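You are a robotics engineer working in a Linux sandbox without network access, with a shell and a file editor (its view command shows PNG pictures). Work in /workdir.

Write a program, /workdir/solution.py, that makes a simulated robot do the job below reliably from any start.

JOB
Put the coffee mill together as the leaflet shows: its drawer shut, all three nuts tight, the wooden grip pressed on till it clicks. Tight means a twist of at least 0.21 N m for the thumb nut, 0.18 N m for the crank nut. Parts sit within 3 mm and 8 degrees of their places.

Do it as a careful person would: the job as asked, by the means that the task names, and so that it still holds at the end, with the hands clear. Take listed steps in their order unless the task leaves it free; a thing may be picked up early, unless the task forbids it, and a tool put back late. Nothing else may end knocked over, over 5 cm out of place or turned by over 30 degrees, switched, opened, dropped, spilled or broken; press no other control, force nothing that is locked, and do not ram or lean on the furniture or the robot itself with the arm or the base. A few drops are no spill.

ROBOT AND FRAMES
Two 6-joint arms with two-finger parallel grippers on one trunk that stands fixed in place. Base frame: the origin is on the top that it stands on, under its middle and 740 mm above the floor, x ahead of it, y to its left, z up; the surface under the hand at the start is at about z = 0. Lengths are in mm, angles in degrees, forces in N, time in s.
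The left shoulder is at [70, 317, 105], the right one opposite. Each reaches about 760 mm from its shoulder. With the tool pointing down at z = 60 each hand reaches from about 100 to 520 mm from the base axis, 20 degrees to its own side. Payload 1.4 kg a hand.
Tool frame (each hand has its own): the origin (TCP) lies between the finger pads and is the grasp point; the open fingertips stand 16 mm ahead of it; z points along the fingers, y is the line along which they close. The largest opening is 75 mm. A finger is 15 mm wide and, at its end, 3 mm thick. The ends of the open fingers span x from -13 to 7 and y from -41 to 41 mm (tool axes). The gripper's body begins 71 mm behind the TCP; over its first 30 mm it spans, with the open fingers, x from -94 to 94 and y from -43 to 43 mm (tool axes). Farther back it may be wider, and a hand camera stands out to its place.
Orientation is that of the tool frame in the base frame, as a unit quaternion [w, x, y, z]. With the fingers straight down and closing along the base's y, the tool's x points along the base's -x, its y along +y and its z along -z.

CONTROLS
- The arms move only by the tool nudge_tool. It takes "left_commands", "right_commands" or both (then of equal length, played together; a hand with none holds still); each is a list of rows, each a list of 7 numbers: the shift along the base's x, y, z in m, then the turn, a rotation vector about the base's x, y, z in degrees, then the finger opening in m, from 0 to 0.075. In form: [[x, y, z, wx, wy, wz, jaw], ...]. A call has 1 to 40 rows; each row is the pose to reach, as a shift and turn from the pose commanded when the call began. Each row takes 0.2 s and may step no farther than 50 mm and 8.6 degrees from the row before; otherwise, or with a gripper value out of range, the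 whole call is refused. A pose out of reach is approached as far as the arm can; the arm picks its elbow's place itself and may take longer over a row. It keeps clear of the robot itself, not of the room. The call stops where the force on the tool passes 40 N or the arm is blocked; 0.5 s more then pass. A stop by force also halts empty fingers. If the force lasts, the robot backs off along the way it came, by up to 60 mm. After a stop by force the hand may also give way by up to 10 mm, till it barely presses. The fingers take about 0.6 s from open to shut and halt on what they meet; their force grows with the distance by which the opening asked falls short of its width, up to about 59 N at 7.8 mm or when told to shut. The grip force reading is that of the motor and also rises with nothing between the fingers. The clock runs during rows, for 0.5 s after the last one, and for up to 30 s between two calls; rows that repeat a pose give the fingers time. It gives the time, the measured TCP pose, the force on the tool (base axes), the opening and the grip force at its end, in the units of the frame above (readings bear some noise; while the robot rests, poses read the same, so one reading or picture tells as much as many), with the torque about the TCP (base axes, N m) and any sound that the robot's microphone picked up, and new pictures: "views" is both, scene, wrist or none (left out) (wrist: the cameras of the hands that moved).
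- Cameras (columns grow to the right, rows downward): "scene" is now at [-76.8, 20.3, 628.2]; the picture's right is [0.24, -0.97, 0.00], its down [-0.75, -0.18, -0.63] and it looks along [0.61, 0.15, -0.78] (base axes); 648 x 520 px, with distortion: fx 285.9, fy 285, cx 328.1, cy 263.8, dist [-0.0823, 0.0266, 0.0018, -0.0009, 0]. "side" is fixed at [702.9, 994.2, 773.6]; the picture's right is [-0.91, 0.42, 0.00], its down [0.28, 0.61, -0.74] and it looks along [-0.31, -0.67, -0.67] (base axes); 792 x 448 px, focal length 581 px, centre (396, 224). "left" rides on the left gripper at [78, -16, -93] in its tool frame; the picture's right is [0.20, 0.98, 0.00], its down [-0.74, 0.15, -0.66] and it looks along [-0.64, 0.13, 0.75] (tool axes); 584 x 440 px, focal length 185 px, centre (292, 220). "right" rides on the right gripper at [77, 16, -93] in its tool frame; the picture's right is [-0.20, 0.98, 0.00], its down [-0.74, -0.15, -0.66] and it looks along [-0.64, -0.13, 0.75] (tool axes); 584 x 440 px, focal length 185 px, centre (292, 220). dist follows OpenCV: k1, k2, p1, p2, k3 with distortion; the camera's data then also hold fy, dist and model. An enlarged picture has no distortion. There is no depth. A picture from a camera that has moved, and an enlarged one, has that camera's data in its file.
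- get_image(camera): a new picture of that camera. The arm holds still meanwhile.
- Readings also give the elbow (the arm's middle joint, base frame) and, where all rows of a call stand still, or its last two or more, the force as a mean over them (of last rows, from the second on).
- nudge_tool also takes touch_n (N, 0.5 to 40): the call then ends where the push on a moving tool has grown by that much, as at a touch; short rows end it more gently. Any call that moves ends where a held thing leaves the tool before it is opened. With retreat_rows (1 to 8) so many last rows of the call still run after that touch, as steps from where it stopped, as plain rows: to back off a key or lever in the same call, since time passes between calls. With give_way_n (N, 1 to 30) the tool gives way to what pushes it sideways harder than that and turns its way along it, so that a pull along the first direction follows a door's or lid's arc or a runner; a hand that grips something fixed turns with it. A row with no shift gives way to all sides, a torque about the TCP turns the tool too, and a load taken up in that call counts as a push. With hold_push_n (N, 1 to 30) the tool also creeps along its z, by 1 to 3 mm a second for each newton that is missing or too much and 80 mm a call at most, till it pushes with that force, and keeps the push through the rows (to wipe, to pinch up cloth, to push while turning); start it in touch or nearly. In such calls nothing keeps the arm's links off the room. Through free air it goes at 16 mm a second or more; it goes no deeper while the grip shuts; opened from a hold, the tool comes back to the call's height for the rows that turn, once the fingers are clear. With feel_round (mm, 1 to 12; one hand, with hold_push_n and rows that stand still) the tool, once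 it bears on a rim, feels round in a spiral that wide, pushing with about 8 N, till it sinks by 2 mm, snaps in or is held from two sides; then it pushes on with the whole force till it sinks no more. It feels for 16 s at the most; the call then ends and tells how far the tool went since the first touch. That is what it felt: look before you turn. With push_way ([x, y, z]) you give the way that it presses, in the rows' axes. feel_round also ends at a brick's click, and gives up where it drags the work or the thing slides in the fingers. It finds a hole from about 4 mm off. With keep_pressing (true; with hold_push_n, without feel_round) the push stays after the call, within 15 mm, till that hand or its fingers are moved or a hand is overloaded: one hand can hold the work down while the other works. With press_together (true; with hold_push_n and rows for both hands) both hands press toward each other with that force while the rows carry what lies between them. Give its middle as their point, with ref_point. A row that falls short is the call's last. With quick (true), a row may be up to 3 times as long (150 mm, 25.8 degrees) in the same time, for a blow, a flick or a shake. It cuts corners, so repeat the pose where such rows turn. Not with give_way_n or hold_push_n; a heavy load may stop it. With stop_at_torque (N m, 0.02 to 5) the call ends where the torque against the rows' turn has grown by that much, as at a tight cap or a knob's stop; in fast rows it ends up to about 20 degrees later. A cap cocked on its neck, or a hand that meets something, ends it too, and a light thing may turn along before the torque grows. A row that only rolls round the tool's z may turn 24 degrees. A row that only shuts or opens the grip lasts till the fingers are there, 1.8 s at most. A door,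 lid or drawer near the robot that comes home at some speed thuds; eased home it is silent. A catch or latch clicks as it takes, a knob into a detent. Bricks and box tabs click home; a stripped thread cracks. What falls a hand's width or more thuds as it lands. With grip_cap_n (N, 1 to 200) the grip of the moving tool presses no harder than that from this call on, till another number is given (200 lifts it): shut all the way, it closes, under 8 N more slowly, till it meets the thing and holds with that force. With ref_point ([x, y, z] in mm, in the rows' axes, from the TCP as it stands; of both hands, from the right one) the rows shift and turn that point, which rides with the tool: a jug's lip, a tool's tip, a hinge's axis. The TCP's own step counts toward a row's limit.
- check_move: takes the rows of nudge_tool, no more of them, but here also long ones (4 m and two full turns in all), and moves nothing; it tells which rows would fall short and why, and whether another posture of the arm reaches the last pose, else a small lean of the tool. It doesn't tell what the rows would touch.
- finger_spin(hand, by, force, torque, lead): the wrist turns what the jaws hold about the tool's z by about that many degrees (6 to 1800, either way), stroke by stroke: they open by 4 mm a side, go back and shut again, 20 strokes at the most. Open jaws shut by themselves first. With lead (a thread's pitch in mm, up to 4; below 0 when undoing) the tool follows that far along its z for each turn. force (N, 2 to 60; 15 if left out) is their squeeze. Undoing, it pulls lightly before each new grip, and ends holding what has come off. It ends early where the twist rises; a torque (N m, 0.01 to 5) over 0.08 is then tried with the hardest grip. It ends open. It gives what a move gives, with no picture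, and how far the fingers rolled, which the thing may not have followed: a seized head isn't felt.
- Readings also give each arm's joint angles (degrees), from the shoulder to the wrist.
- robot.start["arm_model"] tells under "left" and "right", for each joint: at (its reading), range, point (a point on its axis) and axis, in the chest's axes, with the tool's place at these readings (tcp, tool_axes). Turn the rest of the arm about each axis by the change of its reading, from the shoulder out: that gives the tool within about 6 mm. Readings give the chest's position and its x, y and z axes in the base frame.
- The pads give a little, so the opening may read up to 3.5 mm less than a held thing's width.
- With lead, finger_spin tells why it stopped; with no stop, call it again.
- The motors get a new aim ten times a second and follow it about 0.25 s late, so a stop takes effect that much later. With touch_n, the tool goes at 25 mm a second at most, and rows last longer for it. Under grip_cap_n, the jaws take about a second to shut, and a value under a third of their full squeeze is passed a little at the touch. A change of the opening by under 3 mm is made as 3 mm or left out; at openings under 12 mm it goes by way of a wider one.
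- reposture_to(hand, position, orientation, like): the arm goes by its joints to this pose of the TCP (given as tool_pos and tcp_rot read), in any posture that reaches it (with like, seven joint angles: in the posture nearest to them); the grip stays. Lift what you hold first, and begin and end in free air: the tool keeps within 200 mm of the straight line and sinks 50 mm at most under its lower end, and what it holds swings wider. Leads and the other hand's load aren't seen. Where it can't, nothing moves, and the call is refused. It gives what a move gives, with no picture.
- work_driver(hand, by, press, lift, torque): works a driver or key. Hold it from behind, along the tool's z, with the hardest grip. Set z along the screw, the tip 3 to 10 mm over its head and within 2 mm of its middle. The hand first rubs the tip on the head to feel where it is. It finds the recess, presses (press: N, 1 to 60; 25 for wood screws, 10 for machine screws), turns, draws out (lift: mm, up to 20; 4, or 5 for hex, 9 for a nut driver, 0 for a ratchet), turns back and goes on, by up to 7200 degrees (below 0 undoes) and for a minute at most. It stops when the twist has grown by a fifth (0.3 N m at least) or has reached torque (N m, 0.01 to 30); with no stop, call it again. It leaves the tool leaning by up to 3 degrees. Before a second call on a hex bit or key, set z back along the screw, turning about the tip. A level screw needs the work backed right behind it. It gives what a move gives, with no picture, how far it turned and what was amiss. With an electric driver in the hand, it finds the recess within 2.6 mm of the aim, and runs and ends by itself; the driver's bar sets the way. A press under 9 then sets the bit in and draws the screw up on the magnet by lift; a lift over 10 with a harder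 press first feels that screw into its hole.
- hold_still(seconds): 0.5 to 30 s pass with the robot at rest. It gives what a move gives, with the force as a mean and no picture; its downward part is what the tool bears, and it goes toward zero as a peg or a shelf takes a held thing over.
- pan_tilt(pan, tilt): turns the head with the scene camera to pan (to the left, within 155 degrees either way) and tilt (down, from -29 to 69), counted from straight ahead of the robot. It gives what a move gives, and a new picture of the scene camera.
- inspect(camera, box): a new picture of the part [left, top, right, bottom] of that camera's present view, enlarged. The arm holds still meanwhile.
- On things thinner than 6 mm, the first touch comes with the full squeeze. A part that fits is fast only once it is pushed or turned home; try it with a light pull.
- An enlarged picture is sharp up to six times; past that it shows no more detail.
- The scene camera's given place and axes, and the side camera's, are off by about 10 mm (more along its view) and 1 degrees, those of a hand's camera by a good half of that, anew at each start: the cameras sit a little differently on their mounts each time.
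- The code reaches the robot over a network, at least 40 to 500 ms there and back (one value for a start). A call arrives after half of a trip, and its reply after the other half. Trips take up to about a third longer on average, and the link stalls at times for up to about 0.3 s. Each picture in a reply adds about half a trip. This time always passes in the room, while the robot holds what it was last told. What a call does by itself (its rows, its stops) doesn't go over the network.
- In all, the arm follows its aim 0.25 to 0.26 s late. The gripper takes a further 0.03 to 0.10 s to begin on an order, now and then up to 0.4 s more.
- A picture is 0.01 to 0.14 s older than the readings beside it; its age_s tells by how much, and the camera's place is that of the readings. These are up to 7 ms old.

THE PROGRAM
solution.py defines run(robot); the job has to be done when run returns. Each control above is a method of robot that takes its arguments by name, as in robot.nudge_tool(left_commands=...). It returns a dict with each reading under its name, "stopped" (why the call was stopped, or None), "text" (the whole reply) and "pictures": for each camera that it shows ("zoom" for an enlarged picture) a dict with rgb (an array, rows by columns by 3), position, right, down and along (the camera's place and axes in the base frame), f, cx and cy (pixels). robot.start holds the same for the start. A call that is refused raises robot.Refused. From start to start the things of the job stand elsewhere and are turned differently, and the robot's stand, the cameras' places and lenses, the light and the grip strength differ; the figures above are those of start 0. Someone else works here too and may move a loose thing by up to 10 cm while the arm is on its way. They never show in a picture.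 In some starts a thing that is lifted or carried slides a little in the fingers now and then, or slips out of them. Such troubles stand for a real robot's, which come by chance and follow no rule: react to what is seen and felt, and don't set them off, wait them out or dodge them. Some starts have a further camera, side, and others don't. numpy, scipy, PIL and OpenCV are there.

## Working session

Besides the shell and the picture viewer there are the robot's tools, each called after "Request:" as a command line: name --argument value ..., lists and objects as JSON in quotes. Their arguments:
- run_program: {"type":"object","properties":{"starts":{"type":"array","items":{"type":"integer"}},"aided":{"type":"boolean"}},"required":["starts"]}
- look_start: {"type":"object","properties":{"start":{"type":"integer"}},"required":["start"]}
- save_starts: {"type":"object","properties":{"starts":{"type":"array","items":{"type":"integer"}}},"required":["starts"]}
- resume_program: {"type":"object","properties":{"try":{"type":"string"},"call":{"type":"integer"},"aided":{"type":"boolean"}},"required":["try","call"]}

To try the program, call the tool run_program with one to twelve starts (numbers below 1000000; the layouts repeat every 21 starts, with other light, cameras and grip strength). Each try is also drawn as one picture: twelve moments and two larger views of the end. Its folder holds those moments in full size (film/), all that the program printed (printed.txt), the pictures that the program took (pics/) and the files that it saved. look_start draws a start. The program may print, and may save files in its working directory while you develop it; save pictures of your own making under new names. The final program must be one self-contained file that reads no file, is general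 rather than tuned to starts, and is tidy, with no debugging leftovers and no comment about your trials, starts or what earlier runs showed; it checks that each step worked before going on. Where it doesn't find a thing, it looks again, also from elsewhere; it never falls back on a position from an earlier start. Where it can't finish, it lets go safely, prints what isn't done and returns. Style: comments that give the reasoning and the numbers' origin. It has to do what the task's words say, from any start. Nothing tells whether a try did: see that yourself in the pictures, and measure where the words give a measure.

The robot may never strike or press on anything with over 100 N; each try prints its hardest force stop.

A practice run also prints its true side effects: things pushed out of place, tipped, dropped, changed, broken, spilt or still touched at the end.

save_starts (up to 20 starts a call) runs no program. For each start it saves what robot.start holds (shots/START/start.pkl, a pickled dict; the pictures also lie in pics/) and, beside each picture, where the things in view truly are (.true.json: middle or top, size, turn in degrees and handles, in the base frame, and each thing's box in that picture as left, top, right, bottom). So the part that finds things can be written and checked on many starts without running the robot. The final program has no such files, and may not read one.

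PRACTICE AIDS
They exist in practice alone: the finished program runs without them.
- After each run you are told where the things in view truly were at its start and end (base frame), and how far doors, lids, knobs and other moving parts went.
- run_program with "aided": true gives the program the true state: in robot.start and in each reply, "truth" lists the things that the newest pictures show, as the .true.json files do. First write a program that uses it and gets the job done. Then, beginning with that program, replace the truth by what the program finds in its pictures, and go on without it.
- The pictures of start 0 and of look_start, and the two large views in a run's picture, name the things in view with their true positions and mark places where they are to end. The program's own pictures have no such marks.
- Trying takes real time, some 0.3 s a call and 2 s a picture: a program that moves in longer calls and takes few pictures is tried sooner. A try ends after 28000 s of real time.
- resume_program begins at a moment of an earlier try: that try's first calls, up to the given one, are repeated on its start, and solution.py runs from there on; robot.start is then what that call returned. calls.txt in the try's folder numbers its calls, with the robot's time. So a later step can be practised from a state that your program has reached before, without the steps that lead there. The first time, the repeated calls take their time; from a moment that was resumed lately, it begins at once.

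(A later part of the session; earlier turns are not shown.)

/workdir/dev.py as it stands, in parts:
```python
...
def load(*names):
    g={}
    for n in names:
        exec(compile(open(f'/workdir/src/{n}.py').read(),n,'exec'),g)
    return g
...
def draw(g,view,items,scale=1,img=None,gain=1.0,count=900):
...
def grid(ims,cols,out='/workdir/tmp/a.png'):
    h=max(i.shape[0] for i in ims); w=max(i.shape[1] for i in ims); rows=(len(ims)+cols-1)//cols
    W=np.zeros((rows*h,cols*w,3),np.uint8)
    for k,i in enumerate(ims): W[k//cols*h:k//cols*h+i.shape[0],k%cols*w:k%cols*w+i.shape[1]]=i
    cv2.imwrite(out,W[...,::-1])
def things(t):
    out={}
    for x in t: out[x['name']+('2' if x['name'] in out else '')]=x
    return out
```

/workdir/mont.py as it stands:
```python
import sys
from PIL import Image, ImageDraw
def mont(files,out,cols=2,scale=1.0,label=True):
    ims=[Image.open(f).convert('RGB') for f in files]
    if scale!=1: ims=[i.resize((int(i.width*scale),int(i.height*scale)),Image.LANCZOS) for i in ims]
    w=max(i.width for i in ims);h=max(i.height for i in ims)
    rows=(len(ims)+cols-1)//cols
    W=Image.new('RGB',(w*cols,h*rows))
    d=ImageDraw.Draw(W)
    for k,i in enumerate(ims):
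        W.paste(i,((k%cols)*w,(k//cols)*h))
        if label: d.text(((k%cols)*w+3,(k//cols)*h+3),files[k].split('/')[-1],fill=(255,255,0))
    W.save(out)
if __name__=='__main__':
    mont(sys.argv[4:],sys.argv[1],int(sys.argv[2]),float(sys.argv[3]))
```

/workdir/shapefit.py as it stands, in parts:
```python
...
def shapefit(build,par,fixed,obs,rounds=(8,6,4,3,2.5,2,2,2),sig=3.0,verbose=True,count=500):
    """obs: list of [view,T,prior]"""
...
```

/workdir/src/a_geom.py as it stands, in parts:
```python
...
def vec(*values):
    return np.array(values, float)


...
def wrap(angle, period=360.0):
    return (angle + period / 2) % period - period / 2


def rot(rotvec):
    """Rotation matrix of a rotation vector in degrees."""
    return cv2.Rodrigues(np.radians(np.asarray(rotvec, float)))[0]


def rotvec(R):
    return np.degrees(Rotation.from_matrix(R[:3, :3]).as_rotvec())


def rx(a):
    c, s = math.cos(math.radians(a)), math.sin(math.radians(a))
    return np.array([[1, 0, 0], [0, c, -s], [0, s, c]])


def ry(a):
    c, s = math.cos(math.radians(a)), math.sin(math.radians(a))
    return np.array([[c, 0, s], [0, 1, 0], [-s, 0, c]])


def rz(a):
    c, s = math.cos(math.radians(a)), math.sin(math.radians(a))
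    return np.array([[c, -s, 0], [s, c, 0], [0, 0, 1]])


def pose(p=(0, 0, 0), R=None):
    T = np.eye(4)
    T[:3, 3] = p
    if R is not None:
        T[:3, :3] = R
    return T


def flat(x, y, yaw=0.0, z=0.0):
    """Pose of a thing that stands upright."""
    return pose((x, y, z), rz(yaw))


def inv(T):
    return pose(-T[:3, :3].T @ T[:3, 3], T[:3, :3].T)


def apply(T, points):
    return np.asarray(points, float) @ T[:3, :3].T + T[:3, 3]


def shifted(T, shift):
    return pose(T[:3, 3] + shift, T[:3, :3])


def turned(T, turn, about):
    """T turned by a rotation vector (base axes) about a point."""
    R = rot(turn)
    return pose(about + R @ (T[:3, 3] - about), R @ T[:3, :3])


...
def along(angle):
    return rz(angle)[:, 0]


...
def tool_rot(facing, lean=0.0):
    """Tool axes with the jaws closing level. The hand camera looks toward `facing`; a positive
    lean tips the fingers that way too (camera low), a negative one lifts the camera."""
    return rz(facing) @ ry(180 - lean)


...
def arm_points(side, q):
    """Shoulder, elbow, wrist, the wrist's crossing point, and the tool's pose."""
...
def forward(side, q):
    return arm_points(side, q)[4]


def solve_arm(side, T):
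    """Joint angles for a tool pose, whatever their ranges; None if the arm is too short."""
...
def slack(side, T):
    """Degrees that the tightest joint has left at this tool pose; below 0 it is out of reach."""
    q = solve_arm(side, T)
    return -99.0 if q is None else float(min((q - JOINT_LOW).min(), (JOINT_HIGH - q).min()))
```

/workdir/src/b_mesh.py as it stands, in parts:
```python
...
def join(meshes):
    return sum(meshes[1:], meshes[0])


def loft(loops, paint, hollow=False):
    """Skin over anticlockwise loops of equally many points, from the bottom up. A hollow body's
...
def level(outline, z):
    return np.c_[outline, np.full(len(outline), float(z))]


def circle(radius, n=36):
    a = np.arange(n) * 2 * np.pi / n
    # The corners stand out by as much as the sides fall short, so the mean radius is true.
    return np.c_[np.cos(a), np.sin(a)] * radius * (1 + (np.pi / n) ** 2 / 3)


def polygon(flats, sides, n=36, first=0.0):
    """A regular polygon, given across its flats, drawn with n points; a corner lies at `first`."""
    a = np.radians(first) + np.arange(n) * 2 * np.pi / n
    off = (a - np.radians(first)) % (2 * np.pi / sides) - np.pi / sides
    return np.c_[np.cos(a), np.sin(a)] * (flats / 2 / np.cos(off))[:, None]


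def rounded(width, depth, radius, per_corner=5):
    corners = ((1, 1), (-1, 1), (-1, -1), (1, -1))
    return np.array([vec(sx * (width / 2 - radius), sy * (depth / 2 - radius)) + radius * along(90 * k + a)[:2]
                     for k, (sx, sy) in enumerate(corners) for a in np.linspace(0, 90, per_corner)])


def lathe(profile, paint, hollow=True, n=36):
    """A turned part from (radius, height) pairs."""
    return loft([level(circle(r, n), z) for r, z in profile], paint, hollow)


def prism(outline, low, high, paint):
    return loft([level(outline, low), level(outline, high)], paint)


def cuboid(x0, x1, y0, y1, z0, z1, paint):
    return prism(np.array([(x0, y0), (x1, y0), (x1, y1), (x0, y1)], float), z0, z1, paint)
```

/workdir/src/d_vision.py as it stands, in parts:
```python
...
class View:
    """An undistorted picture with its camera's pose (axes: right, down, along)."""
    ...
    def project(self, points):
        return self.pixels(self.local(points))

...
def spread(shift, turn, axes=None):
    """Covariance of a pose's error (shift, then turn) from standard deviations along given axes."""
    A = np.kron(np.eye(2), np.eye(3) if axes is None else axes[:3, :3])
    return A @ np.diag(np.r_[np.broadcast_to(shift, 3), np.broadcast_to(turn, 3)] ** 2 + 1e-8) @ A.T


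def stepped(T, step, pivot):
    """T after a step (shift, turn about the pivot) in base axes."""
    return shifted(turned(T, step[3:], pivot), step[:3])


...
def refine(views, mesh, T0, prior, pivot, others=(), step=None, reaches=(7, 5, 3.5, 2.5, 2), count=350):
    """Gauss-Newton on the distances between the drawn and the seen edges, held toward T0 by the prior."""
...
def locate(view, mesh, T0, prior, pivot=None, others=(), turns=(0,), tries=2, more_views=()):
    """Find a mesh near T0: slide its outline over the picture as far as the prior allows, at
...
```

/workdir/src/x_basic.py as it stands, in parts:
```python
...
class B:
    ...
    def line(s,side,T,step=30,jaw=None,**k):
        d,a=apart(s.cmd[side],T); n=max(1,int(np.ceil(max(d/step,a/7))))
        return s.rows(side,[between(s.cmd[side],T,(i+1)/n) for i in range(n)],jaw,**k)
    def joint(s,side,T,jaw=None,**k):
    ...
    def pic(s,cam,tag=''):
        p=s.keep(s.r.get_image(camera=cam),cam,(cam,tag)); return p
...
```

View /workdir/tmp/a.png

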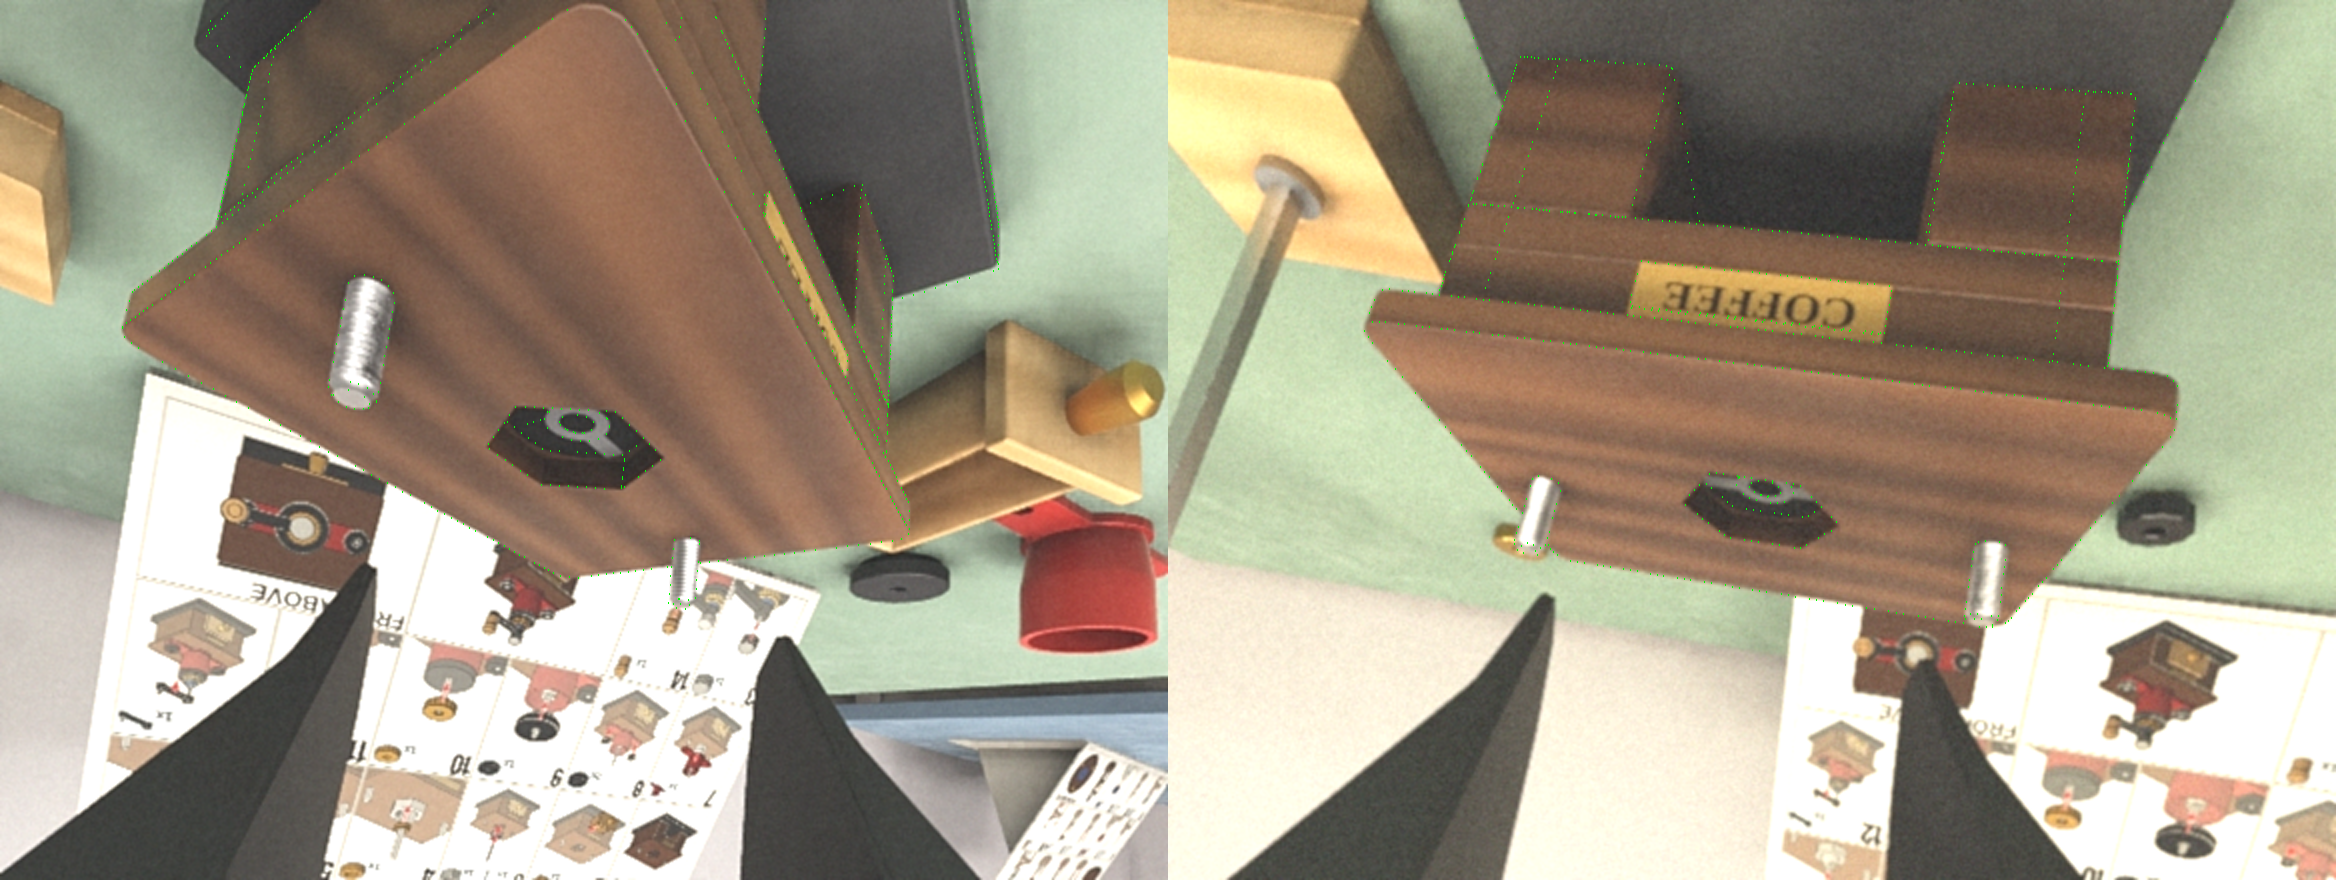

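```bash
cd /workdir; cat > tmp/t2.py <<'EOF'
from shapefit import *
import inspect
def P(f): return {k:v.default for k,v in inspect.signature(f).parameters.items()}
def case(W=151,F=-80,Bk=60,hb=14,bw=131.6,bf=-55,bb=55,tw=156,tf=-60,tb=60,z0=81.5,z1=89,rr=6,hexf=37.1,hz=80,dw=58,dh=54.5,sx=60,sr=3.9,sz=109,rb=7.9,rh=4.25,zb=81.6,lz0=65,lz1=76,lw=50):
    out=rounded(tw,tb-tf,rr)+[0,(tf+tb)/2]
    hx=polygon(hexf,6,6); idx=[0,1,1,1,1,2,2,2,2,3,3,4,4,4,4,5,5,5,5,0]
    H=hx[idx]+1e-3*out/100
    top=loft([level(out,z0),level(out,z1),level(H,z1),level(H,hz)],'wood',True)
    parts=[cuboid(-W/2,W/2,F,Bk,0,hb,'dark'),top,cuboid(-bw/2,-dw/2,bf,bb,hb,dh,'wood'),cuboid(dw/2,bw/2,bf,bb,hb,dh,'wood'),
      cuboid(-bw/2,bw/2,bf,bb,dh,79,'wood'),cuboid(-lw/2,lw/2,bf-.5,bf,lz0,lz1,'brass'),
      lathe([(rb,zb-.2),(rb,zb),(rh,zb),(rh,zb-.2)],'steel')]
    for s in(-1,1): parts.append(lathe([(sr,z1),(sr,sz-1),(sr-1,sz)],'steel',False,24).at(pose((s*sx,0,0))))
    return join(parts)
par=P(case)
Ps=[(f,pickle.load(open(f,'rb'))) for f in sorted(glob.glob('runs/004_*/p0*.pkl'))+['runs/005_start7/p001.pkl','runs/005_start7/p004.pkl']]
C7=pickle.load(open('tmp/C7.pkl','rb'))
for it in range(2):
    m=case(**par); obs=[]; last={}
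    for f,p in Ps:
        t=things(p['truth'])['mill case']; v=View(p,C7 if 'start7' in f else None)
        T=flat(*t['centre'][:2],t['yaw'])@pose((0,12,0))
        T1=T
        if 'start3' in f: T1=inv(stepped(np.eye(4),vec(-17,3.5,6,-2.4,2.6,4),p['T']['left'][:3,3]))@T
        fit=locate(v,m,T1,spread(6,2),apply(T,(0,0,150)),tries=4)
        obs.append([v,fit.T,spread(10,5),fit.cover,T]); print('%.2f'%fit.cover,end=' ')
    print()
    good=[o[:3] for o in obs if o[3]>0.5]
    par=shapefit(case,par,('tw','sz'),good,rounds=(7,6,4,3,2.5,2,2))
m=case(**par); data=[]
for (f,p),o in zip(Ps,obs):
    fit=refine([o[0]],m,o[1],spread(9,3),o[1][:3,3]); o[1]=fit.T
    if p['tag'][0]!='scene' and fit.cover>0.55: data.append((f[9:16],p['q']['left'],p['T']['left'],o[0].camera,fit.T,o[4],fit.covariance))
pickle.dump(data,open('tmp/kin.pkl','wb'))
grid([draw(g,obs[k][0],[(m,obs[k][1])],1.5,gain=1.5) for k in (48,49,37,1)],2)
EOF
time ./py tmp/t2.py
```

```text
0.79 0.69 0.87 0.64 0.69 0.75 0.82 0.68 0.74 0.68 0.70 0.84 0.47 0.72 0.83 0.59 0.75 0.84 0.82 0.75 0.43 0.66 0.75 0.80 0.77 0.74 0.75 0.69 0.73 0.74 0.69 0.54 0.45 0.26 0.75 0.53 0.75 0.74 0.68 0.62 0.76 0.76 0.72 0.73 0.73 0.69 0.75 0.84 0.70 0.62 
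W=150.86 F=-79.70 Bk=57.16 hb=13.72 bw=131.64 bf=-54.93 bb=54.80 tf=-60.04 tb=59.93 z0=81.08 z1=88.54 rr=6.06 hexf=37.13 hz=78.94 dw=60.65 dh=54.02 sx=60.02 sr=3.89 rb=7.86 rh=4.25 zb=81.20 lz0=64.64 lz1=75.28 lw=50.25 | cover [0.52 0.75 0.87]
0.79 0.71 0.87 0.66 0.71 0.77 0.84 0.75 0.78 0.69 0.72 0.84 0.45 0.73 0.84 0.47 0.76 0.83 0.69 0.75 0.72 0.66 0.78 0.79 0.79 0.75 0.77 0.70 0.76 0.77 0.72 0.43 0.45 0.23 0.76 0.49 0.75 0.77 0.69 0.63 0.79 0.79 0.74 0.74 0.73 0.70 0.75 0.84 0.72 0.63 
W=150.87 F=-79.68 Bk=57.08 hb=13.76 bw=131.65 bf=-54.93 bb=54.79 tf=-60.05 tb=59.92 z0=81.09 z1=88.56 rr=6.05 hexf=37.13 hz=78.92 dw=60.66 dh=54.04 sx=60.01 sr=3.89 rb=7.86 rh=4.25 zb=81.21 lz0=64.65 lz1=75.27 lw=50.25 | cover [0.63 0.76 0.88]
real	0m10.395s
user	0m9.658s
sys	0m0.730s
```

View /workdir/tmp/a.png

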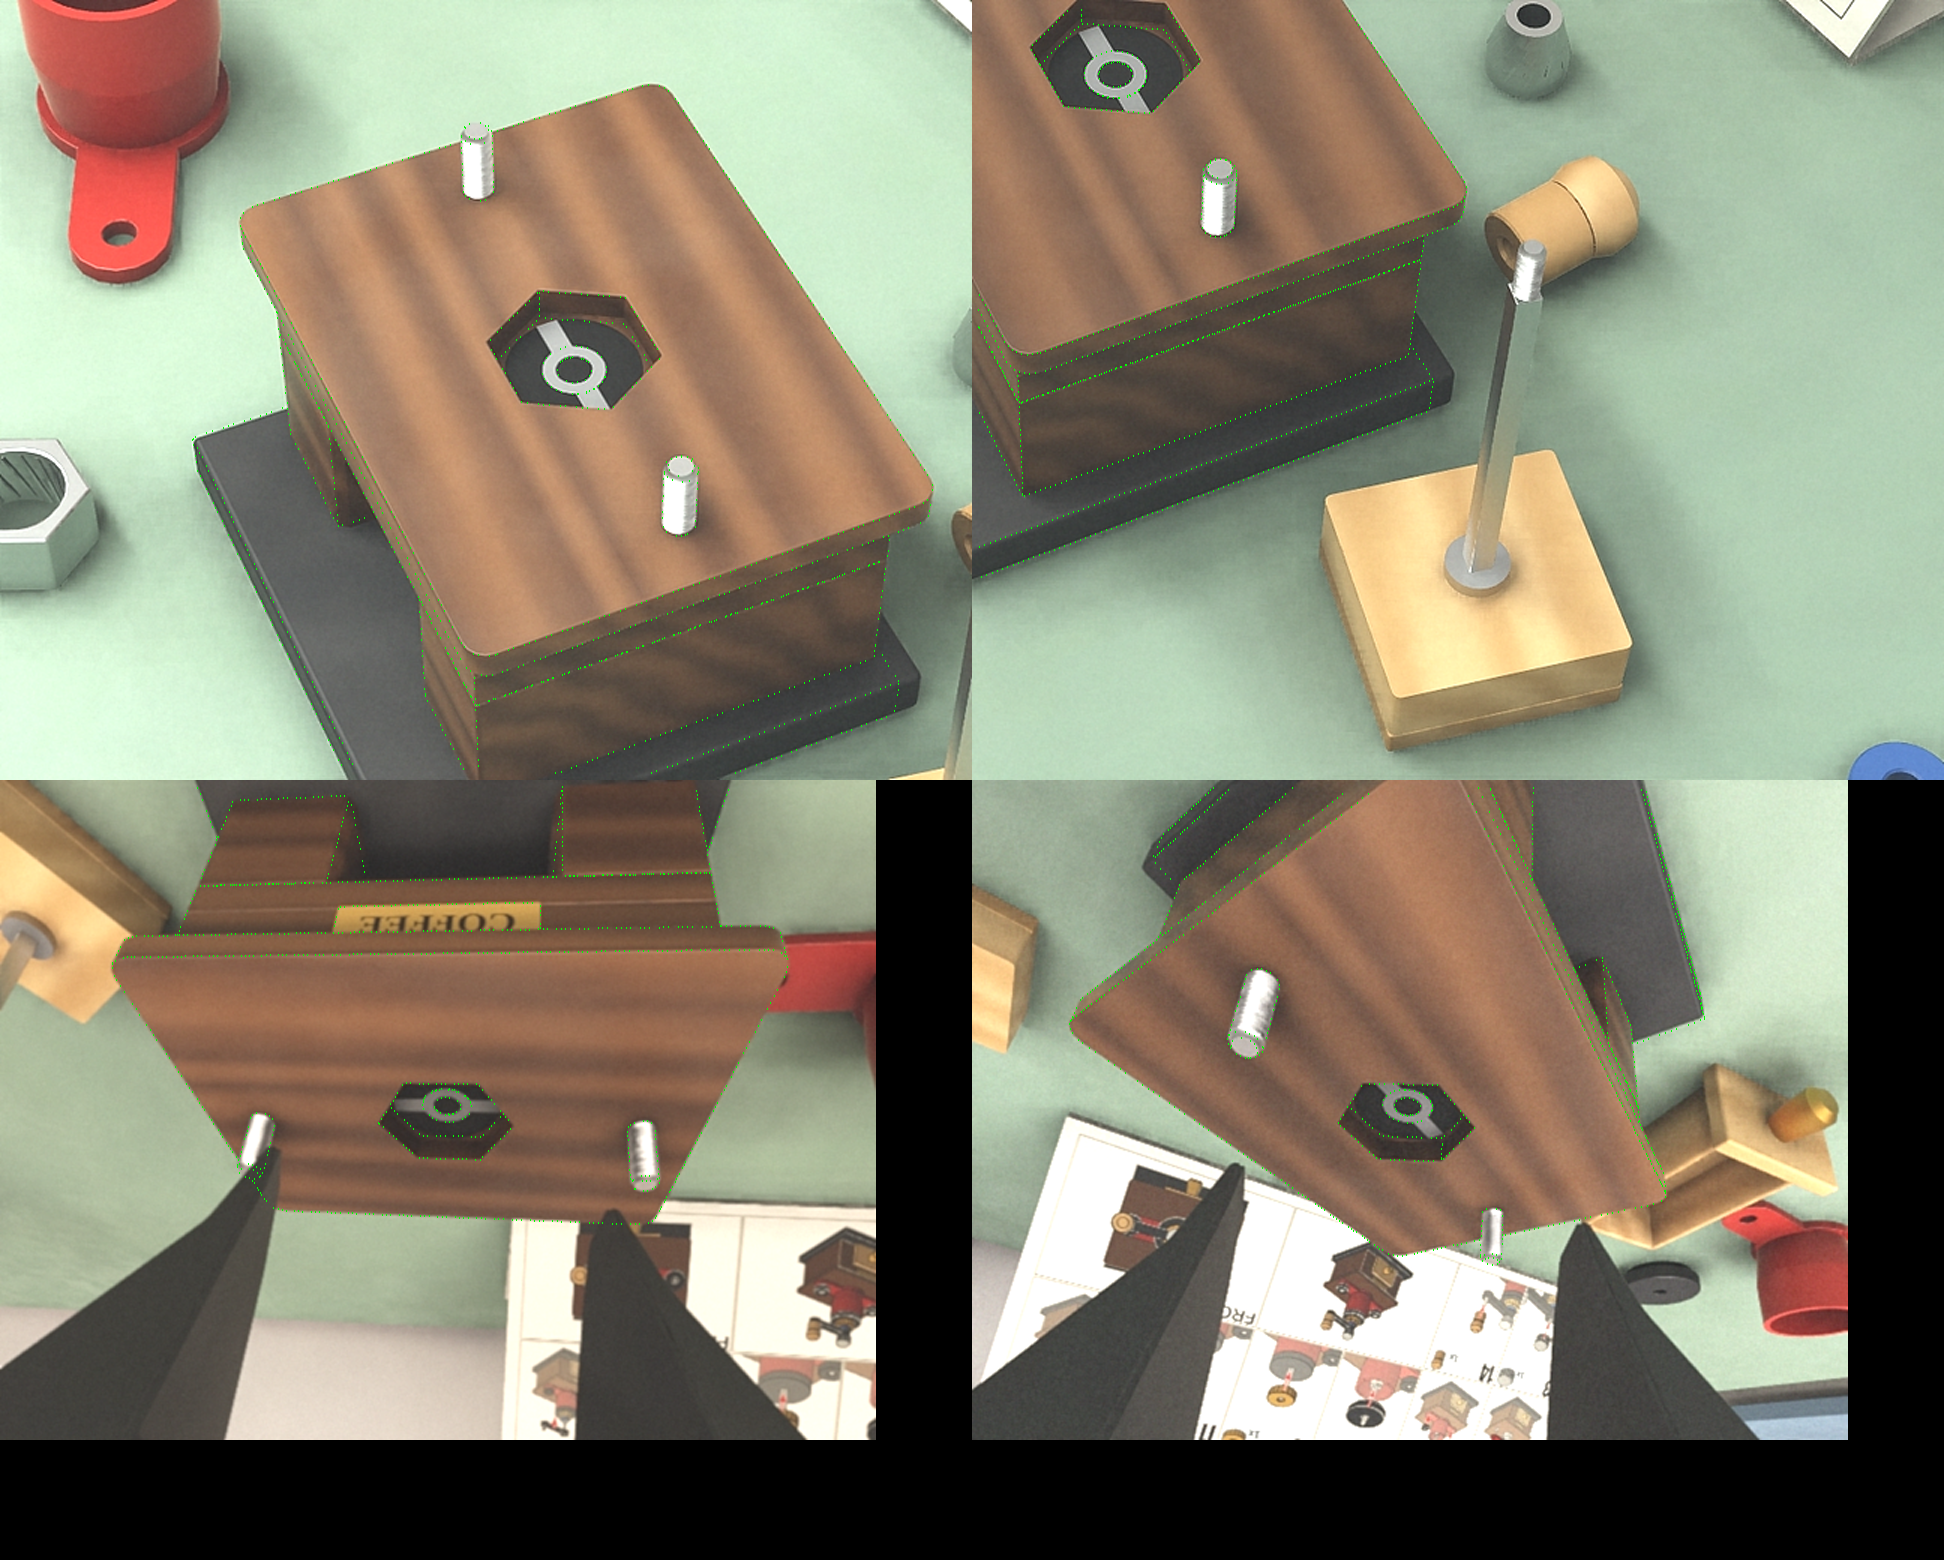

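```bash
cd /workdir; cat > tmp/t3.py <<'EOF'
from shapefit import *
import inspect
def P(f): return {k:v.default for k,v in inspect.signature(f).parameters.items()}
def ring(r=9.5,h=8,b=5.2,c=0.5): return lathe([(r,0),(r,h),(b,h),(b,0)],'a')
def burr(f=36,h=21,b=14.5,b0=14): return loft([level(polygon(f,6),0),level(polygon(f,6),h),level(circle(b),h),level(circle(b0),0)],'a',True)
def cone(r=12,h0=4,rt=8.5,h=22,b=5.2): return lathe([(r,0),(r,h0),(rt,h),(b,h),(b,0)],'a')
def cover(r=29,h=16,h0=6,r0=24,b=5.2): return lathe([(r0,0),(r0,h0),(r,h0),(r,h),(b,h),(b,0)],'a')
def tn(r=14.5,h=15,h0=4,r0=8,b=4.5): return lathe([(r0,0),(r0,h0),(r,h0),(r,h),(b,h),(b,0)],'a')
def cn(r=13.5,h0=15,r1=10,h1=18,h=20): return lathe([(r,0),(r,h0),(r1,h1),(4,h)],'a',False)
def stad(x0,x1,r):
    return np.array([vec(x1,0)+r*along(a)[:2] for a in np.linspace(-90,90,13)]+[vec(x0,0)+r*along(a)[:2] for a in np.linspace(90,270,13)])
def hopper(rf=29,hf=5,r0=24.5,h1=22,r1=28,r2=28,h=58.5,ri=25,lw=15,lh=5,lx=60,b=4.6):
    ms=[lathe([(rf,0),(rf,hf),(r0,hf),(r1,h1),(r2,h),(ri,h),(ri-2,20),(20,0)],'a')]
    for s in (0,180):
        ms.append(prism(stad(20,lx,lw),0,lh,'a').at(flat(0,0,s))); ms.append(lathe([(b,lh),(b,lh+.01)],'a',False).at(pose(60*along(s))))
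    return join(ms)
def crank(L=70,r0=12,h0=12,sq=8,w=7,ha=6,r1=11,h1=8,rp=4,hp=28):
    return join([loft([level(circle(r0,32),0),level(circle(r0,32),h0),level(polygon(sq,4,32,45),h0),level(polygon(sq,4,32,45),0)],'a',True),cuboid(9,L-8,-w,w,0,ha,'a'),lathe([(r1,0),(r1,h1),(rp,h1),(rp,hp)],'a',False).at(pose((L,0,0)))])
def drawer(w=25,L=96,h=36,t=3,fw=35,ft=7,fh=44,kz=22,kl=22,k0=6,k1=8.5,fl=3):
    o=np.array([(-w,0),(w,0),(w,L),(-w,L)]); i=np.array([(-w+t,t),(w-t,t),(w-t,L-t),(-w+t,L-t)])
    return join([loft([level(o,0),level(o,h),level(i,h),level(i,fl)],'a'),cuboid(-fw,fw,-ft,0,0,fh,'a'),lathe([(k0,0),(k1,kl-4),(k1-3,kl)],'b',False).at(pose((0,-ft,kz),rx(90)))])
def spindle(bw=60,bh=22,rc=8,zc=25,sq=7.5,zs=137,rt=3.6,h=151,rr=2):
    return join([prism(rounded(bw,bw,rr,3),0,bh,'a'),lathe([(rc,bh),(rc,zc)],'b',False),prism(polygon(sq,4,4,45),zc,zs,'b'),lathe([(rt,zs),(rt,h-1),(rt-1,h)],'b',False,24)])
def grip(r0=11.5,h1=21,r1=12,r2=14,h2=29,r3=12,h3=35,r4=7,h=38,b=4):
    return lathe([(b,10),(b,0),(r0,0),(r1,h1),(r2,h2),(r3,h3),(r4,h)],['a','a','a','b','b','b','b','b'],False).at(pose((0,0,-19)))
C7=pickle.load(open('tmp/C7.pkl','rb'))
V={k:pickle.load(open('runs/005_start7/p%03d.pkl'%k,'rb')) for k in range(17)}
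th=things(V[0]['truth']); ims=[]
for k,f,kw,fixed,off in [(3,burr,{},(),(0,0)),(5,ring,{},(),(0,0)),(6,cone,{},('h',),(0,0)),(7,ring,dict(r=9,h=27),(),(0,0)),(9,cover,{},('h',),(0,0)),(10,ring,dict(r=18.6,h=12),(),(0,0)),(11,ring,dict(r=13),(),(0,0)),(13,tn,{},('h',),(0,0)),(15,cn,{},('h',),(0,0)),(8,hopper,{},(),(0,0)),(12,crank,{},('hp',),(-34.5,0)),(2,drawer,{},('fh',),(0,-33.5)),(4,spindle,{},('h',),(0,0)),(16,grip,{},('h',),(0,0))]:
    t=th[V[k]['tag'][1]]; v=View(V[k],C7); par=P(f); par.update(kw); par.pop('c',None); m=f(**par)
    T=flat(*t['centre'][:2],t['yaw'])@pose((*off,0)); pr=spread((2,2,.3),(.1,.1,1))
    if f is grip: T=pose(t['centre'],rz(-28)@ry(86)); pr=spread((2,2,.3),(5,5,15))
    fit=locate(v,m,T,pr,T[:3,3]); o=[v,fit.T,pr]; print(t['name'],end=': ')
    par=shapefit(f,par,fixed,[o],sig=1.5); m=f(**par); print('    ',(inv(T)@o[1])[:3,3],rotvec(inv(T)@o[1]))
    im=draw(g,v,[(m,o[1])],2,gain=1.4); px=v.project(apply(o[1],m.points))*2; lo=np.maximum(px.min(0)-12,0).astype(int); hi=(px.max(0)+12).astype(int)
    im=im[lo[1]:hi[1],lo[0]:hi[0]]; s=380/max(im.shape[:2]) if k not in(2,4,8,12) else 1
    ims.append((k,cv2.resize(im,None,fx=s,fy=s)))
grid([i for k,i in ims if k not in (2,4,8,12)],5); grid([i for k,i in ims if k in (2,4,8,12)],4,'tmp/b.png')
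EOF
./py tmp/t3.py
cat > tmp/k.py <<'EOF'
from shapefit import *
data=pickle.load(open('tmp/kin.pkl','rb'))
def torques(side,q):
    sh,el,wr,cr,T=arm_points(side,q); ax=rz(q[0])[:,1]
    ms=[((sh+el)/2,1.2),((el+wr)/2,0.9),((wr+cr)/2,0.45),(apply(T,(-40,0,-100)),0.9)]
    out=np.zeros(6); axes=[Z,ax,ax,ax,(T[:3,:3]@rz(-q[5]))[:,0],T[:3,2]]; pts=[sh,sh,el,wr,cr,cr]
    for j in range(1,6):
        out[j]=sum(np.cross(c-pts[j],-Z*m*9.81)@axes[j] for c,m in ms[min(j-1,3):])/1000
    return out
for st in sorted({d[0] for d in data}):
    D=[d for d in data if d[0]==st]
    for mode in (0,1):
        def res(x,raw=False):
            out=[]
            for _,q,Tm,Cm,Tf,Tt,cov in D:
                q=solve_arm('left',Tm)
                Tq=forward('left',q+x[:6]+mode*x[15:21]*torques('left',q))
                C=Tq@pose(x[6:9],rot(x[9:12]))@inv(Tm)@Cm
                Tc=C@inv(Cm)@Tf; Tw=Tt@pose((0,-4,0))@flat(*x[12:15])
                out.append(np.r_[apply(Tc,(0,0,90))-apply(Tw,(0,0,90)),rotvec(Tc@inv(Tw))])
            if raw: return np.array(out)
            return np.r_[(np.array(out)/[.4,.4,.4,.2,.2,.2]).ravel(),x[:6]/2,x[6:9]/4,x[9:12]/.5,x[12:15]/.4,x[15:]/.5]
        r=optimize.least_squares(res,np.zeros(21),loss='soft_l1'); x=r.x
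        print(st,len(D),'dq',x[:6],'cam',x[6:12],'c',x[15:],'\n    rms',np.sqrt((res(x,True)**2).mean(0)))
EOF
./py tmp/k.py; ./py tmp/t3.py >/dev/null
```

```text
outer burr: f=34.72 h=20.34 b=13.80 b0=14.17 | cover [0.78 0.78 0.78]
     [-0.7   0.83 -0.06] [-0.01 -0.02  0.56]
thrust washer: r=9.54 h=7.05 b=5.18 | cover [0.79 0.79 0.79]
     [ 0.2  -0.24  0.01] [ 0.01 -0.    0.05]
cone burr: r=13.04 h0=4.78? rt=7.94 b=4.64 | cover [0.68 0.68 0.68]
     [-0.03 -0.13 -0.02] [0.01 0.   0.  ]
spindle sleeve: r=8.91 h=27.25 b=4.69 | cover [0.87 0.87 0.87]
     [ 0.17 -1.   -0.08] [-0.01  0.04 -0.1 ]
hopper cover: r=29.01 h0=7.49 r0=23.59 b=4.79 | cover [0.73 0.73 0.73]
     [0.64 0.6  0.01] [ 0.11  0.04 -0.01]
notched grind ring: r=18.45 h=10.37 b=4.91 | cover [0.66 0.66 0.66]
     [-0.21  0.04 -0.03] [ 0.01  0.01 -0.09]
lock ring: r=12.96 h=6.55 b=4.79 | cover [0.86 0.86 0.86]
     [ 0.15 -0.12 -0.07] [-0.    0.01 -0.01]
thumb nut: r=14.33 h0=3.46 r0=8.00? b=4.40 | cover [0.69 0.69 0.69]
     [-1.57  1.93 -0.06] [ 0.   -0.    0.06]
crank nut: r=13.71 h0=15.38 r1=10.00? h1=18.00? | cover [0.68 0.68 0.68]
     [1.16 0.85 0.04] [-0.02  0.02  0.15]
red hopper: rf=28.80 hf=5.24 r0=25.14 h1=21.99? r1=28.10 r2=29.07 h=58.28 ri=25.50 lw=14.84 lh=5.27 lx=60.25 b=4.94 | cover [0.84 0.84 0.84]
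     [-2.06  0.34  0.11] [-0.11  0.1  -0.54]
crank arm: L=70.17 r0=11.77 h0=13.56 sq=7.24 w=6.96 ha=10.41 r1=10.84 h1=9.72 rp=3.98 | cover [0.63 0.63 0.63]
     [-1.24 -0.55 -0.01] [ 0.02  0.01 -0.42]
grounds drawer: w=25.93 L=95.89 h=35.02 t=3.66 fw=35.04 ft=7.24 kz=23.35 kl=22.78 k0=5.54 k1=8.86 fl=3.00? | cover [0.76 0.76 0.76]
     [1.85 0.52 0.01] [ 0.03 -0.04 -0.69]
steel spindle: bw=60.42 bh=19.05 rc=8.04 zc=23.17 sq=5.88 zs=134.76 rt=2.94 rr=1.91 | cover [0.79 0.79 0.79]
     [-3.56  2.11  0.12] [-0.27  0.3   0.44]
wooden crank grip: r0=11.96 h1=20.74 r1=11.96 r2=13.86 h2=27.97? r3=12.82 h3=33.95 r4=5.13? b=3.58 | cover [0.72 0.72 0.72]
     [-0.03  0.23 -0.98] [13.2   1.55 -0.85]
start10 12 dq [ 0.65 -0.05  0.43 -0.3   2.22  3.67] cam [ 1.19 -1.94  0.34  0.02  0.34  0.14] c [0. 0. 0. 0. 0. 0.] 
    rms [0.56 0.49 0.31 0.1  0.14 0.1 ]
start10 12 dq [ 0.67 -0.23  0.52 -0.07  2.26  3.68] cam [ 1.09 -1.85  2.   -0.01  0.29  0.13] c [-0.    0.03 -0.08  0.45  0.66 -0.  ] 
    rms [0.3  0.44 0.24 0.08 0.1  0.09]
start13 10 dq [ 0.25 -0.95  1.27 -1.3   0.95  0.8 ] cam [-4.3   0.49  3.64  0.13 -0.12  0.04] c [0. 0. 0. 0. 0. 0.] 
    rms [0.53 0.41 0.49 0.07 0.11 0.11]
start13 10 dq [ 0.28 -1.43  1.6  -1.19  0.97  0.77] cam [-4.38  0.53  4.89  0.11 -0.15  0.04] c [ 0.    0.09 -0.1   0.47  0.21 -0.  ] 
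    rms [0.23 0.34 0.13 0.06 0.13 0.11]
start3/ 9 dq [ 1.75  0.15  0.61  0.67  2.1  -4.04] cam [11.01 -1.25 -7.08  0.27  0.29 -0.1 ] c [0. 0. 0. 0. 0. 0.] 
    rms [0.65 0.34 0.3  0.06 0.09 0.11]
start3/ 9 dq [ 1.77  0.38 -0.24  0.84  2.09 -4.14] cam [11.47 -1.14 -5.32  0.25  0.3  -0.1 ] c [-0.   -0.03  0.07  0.4   0.1  -0.  ] 
    rms [0.27 0.34 0.17 0.06 0.11 0.11]
start9/ 12 dq [ 0.27 -0.22  0.52 -0.07  0.79  0.68] cam [-1.85 -1.48 -0.7  -0.14  0.28  0.06] c [0. 0. 0. 0. 0. 0.] 
    rms [0.63 0.48 0.21 0.07 0.11 0.13]
start9/ 12 dq [ 0.22 -0.26  0.08  0.12  0.76  0.49] cam [-1.81 -1.18  0.97 -0.17  0.25  0.04] c [-0.    0.01  0.02  0.46  0.06 -0.  ] 
    rms [0.22 0.42 0.23 0.06 0.08 0.12]
```

View /workdir/tmp/a.png

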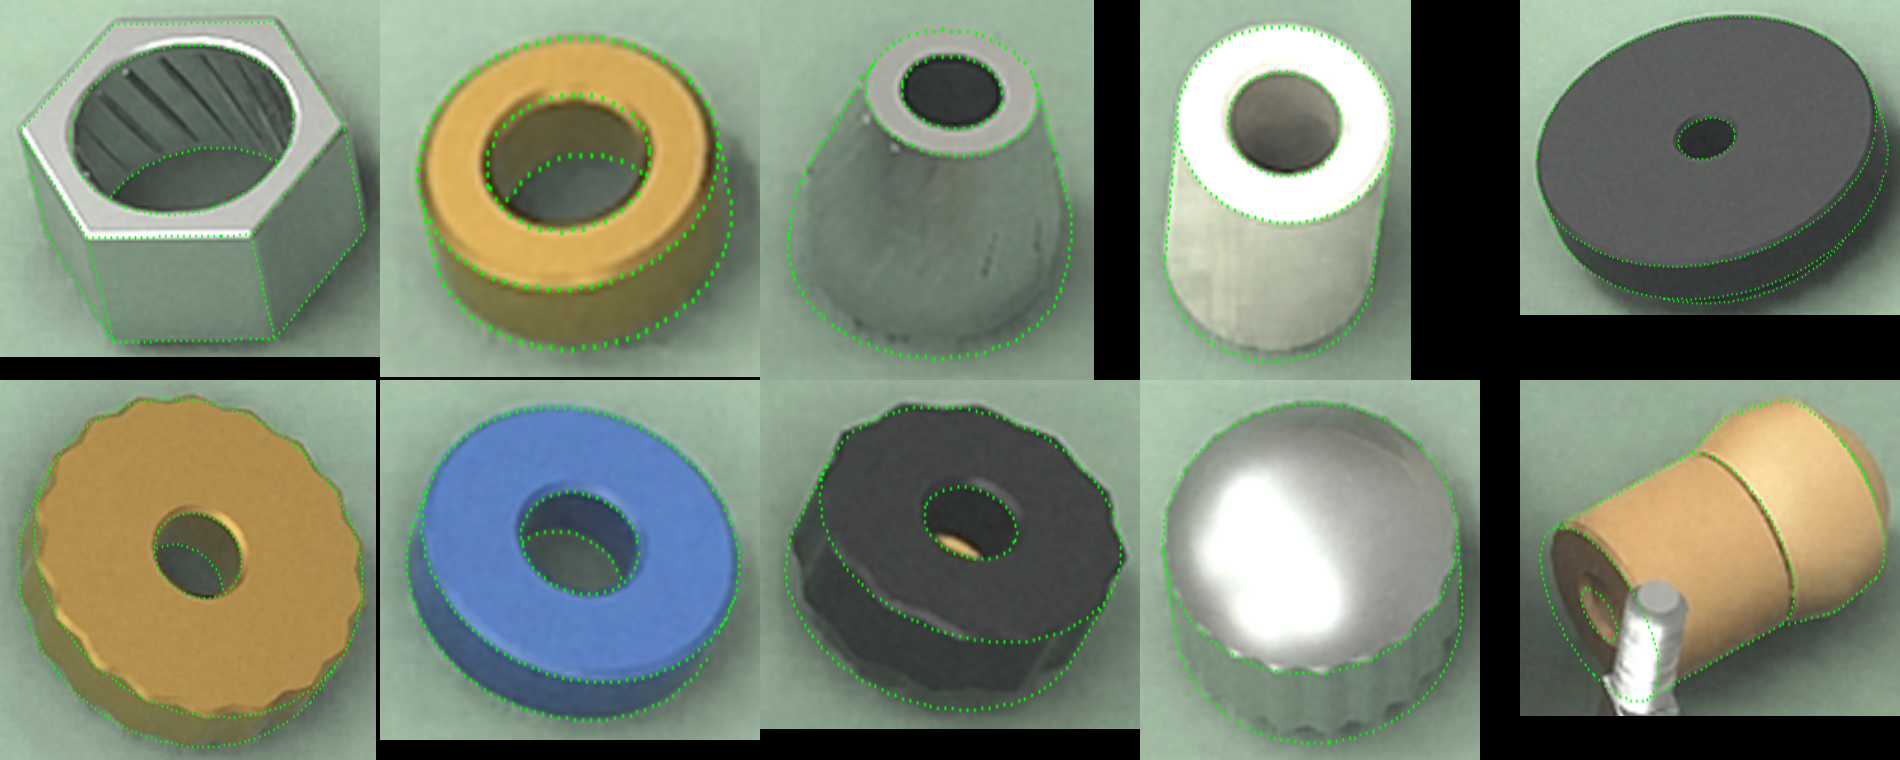

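View /workdir/tmp/b.png

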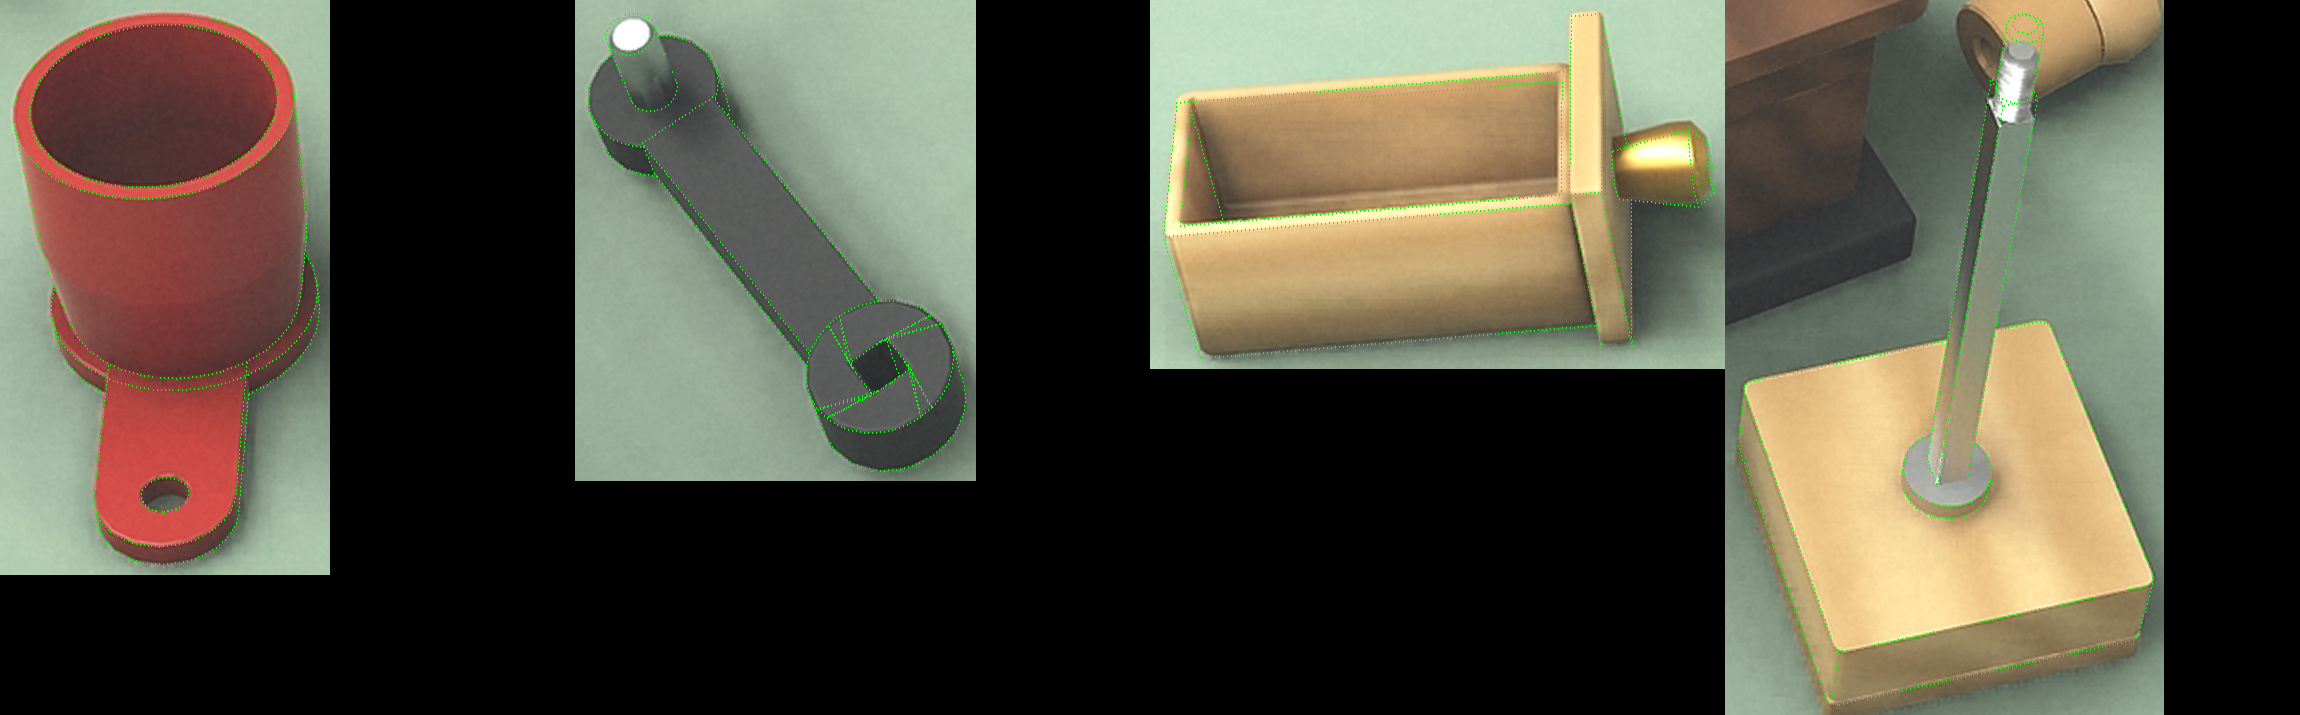

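```bash
cd /workdir
cat > tmp/e3.py <<'EOF'
def run(robot):
    b=B(robot); th=things(robot.start); t=th['mill case']
    Tc=flat(*t['centre'][:2],t['yaw'])@pose((0,8,0)); side='left'
    face=wrap(t['yaw'],180)
    G=pose(apply(Tc,(0,-35,93)),tool_rot(face,0))
    print(slack(side,shifted(G,40*Z)))
    b.joint(side,shifted(b.cmd[side],15*Z)); b.joint(side,shifted(G,45*Z),jaw=62)
    b.pic('left')
    r=b.line(side,G,step=10); print(r['left_force']); b.pic('left')
    r=b.grip(side,0); r=b.grip(side,0); print(r['left_finger_gap'],r['left_grasp_force'],r['left_force'])
    for dz in (5,10,20,30):
        r=b.line(side,shifted(G,dz*Z),step=5); print(dz,b.T[side][:3,3]-G[:3,3],r['left_force'],r['left_torque'],r['left_finger_gap'],things({'truth':b.pic('scene')['truth']})['mill case'])
    H=turned(shifted(G,vec(20,0,30)),35*Z,Tc[:3,3])
    r=b.line(side,H,step=10); print(r['left_force'])
    r=b.line(side,shifted(H,-30*Z),step=5); print(r['left_force'])
    b.grip(side,60); b.line(side,shifted(b.cmd[side],45*Z))
EOF
cat src/a_geom.py src/x_basic.py tmp/e3.py > solution.py
```

```text
(no output)
```

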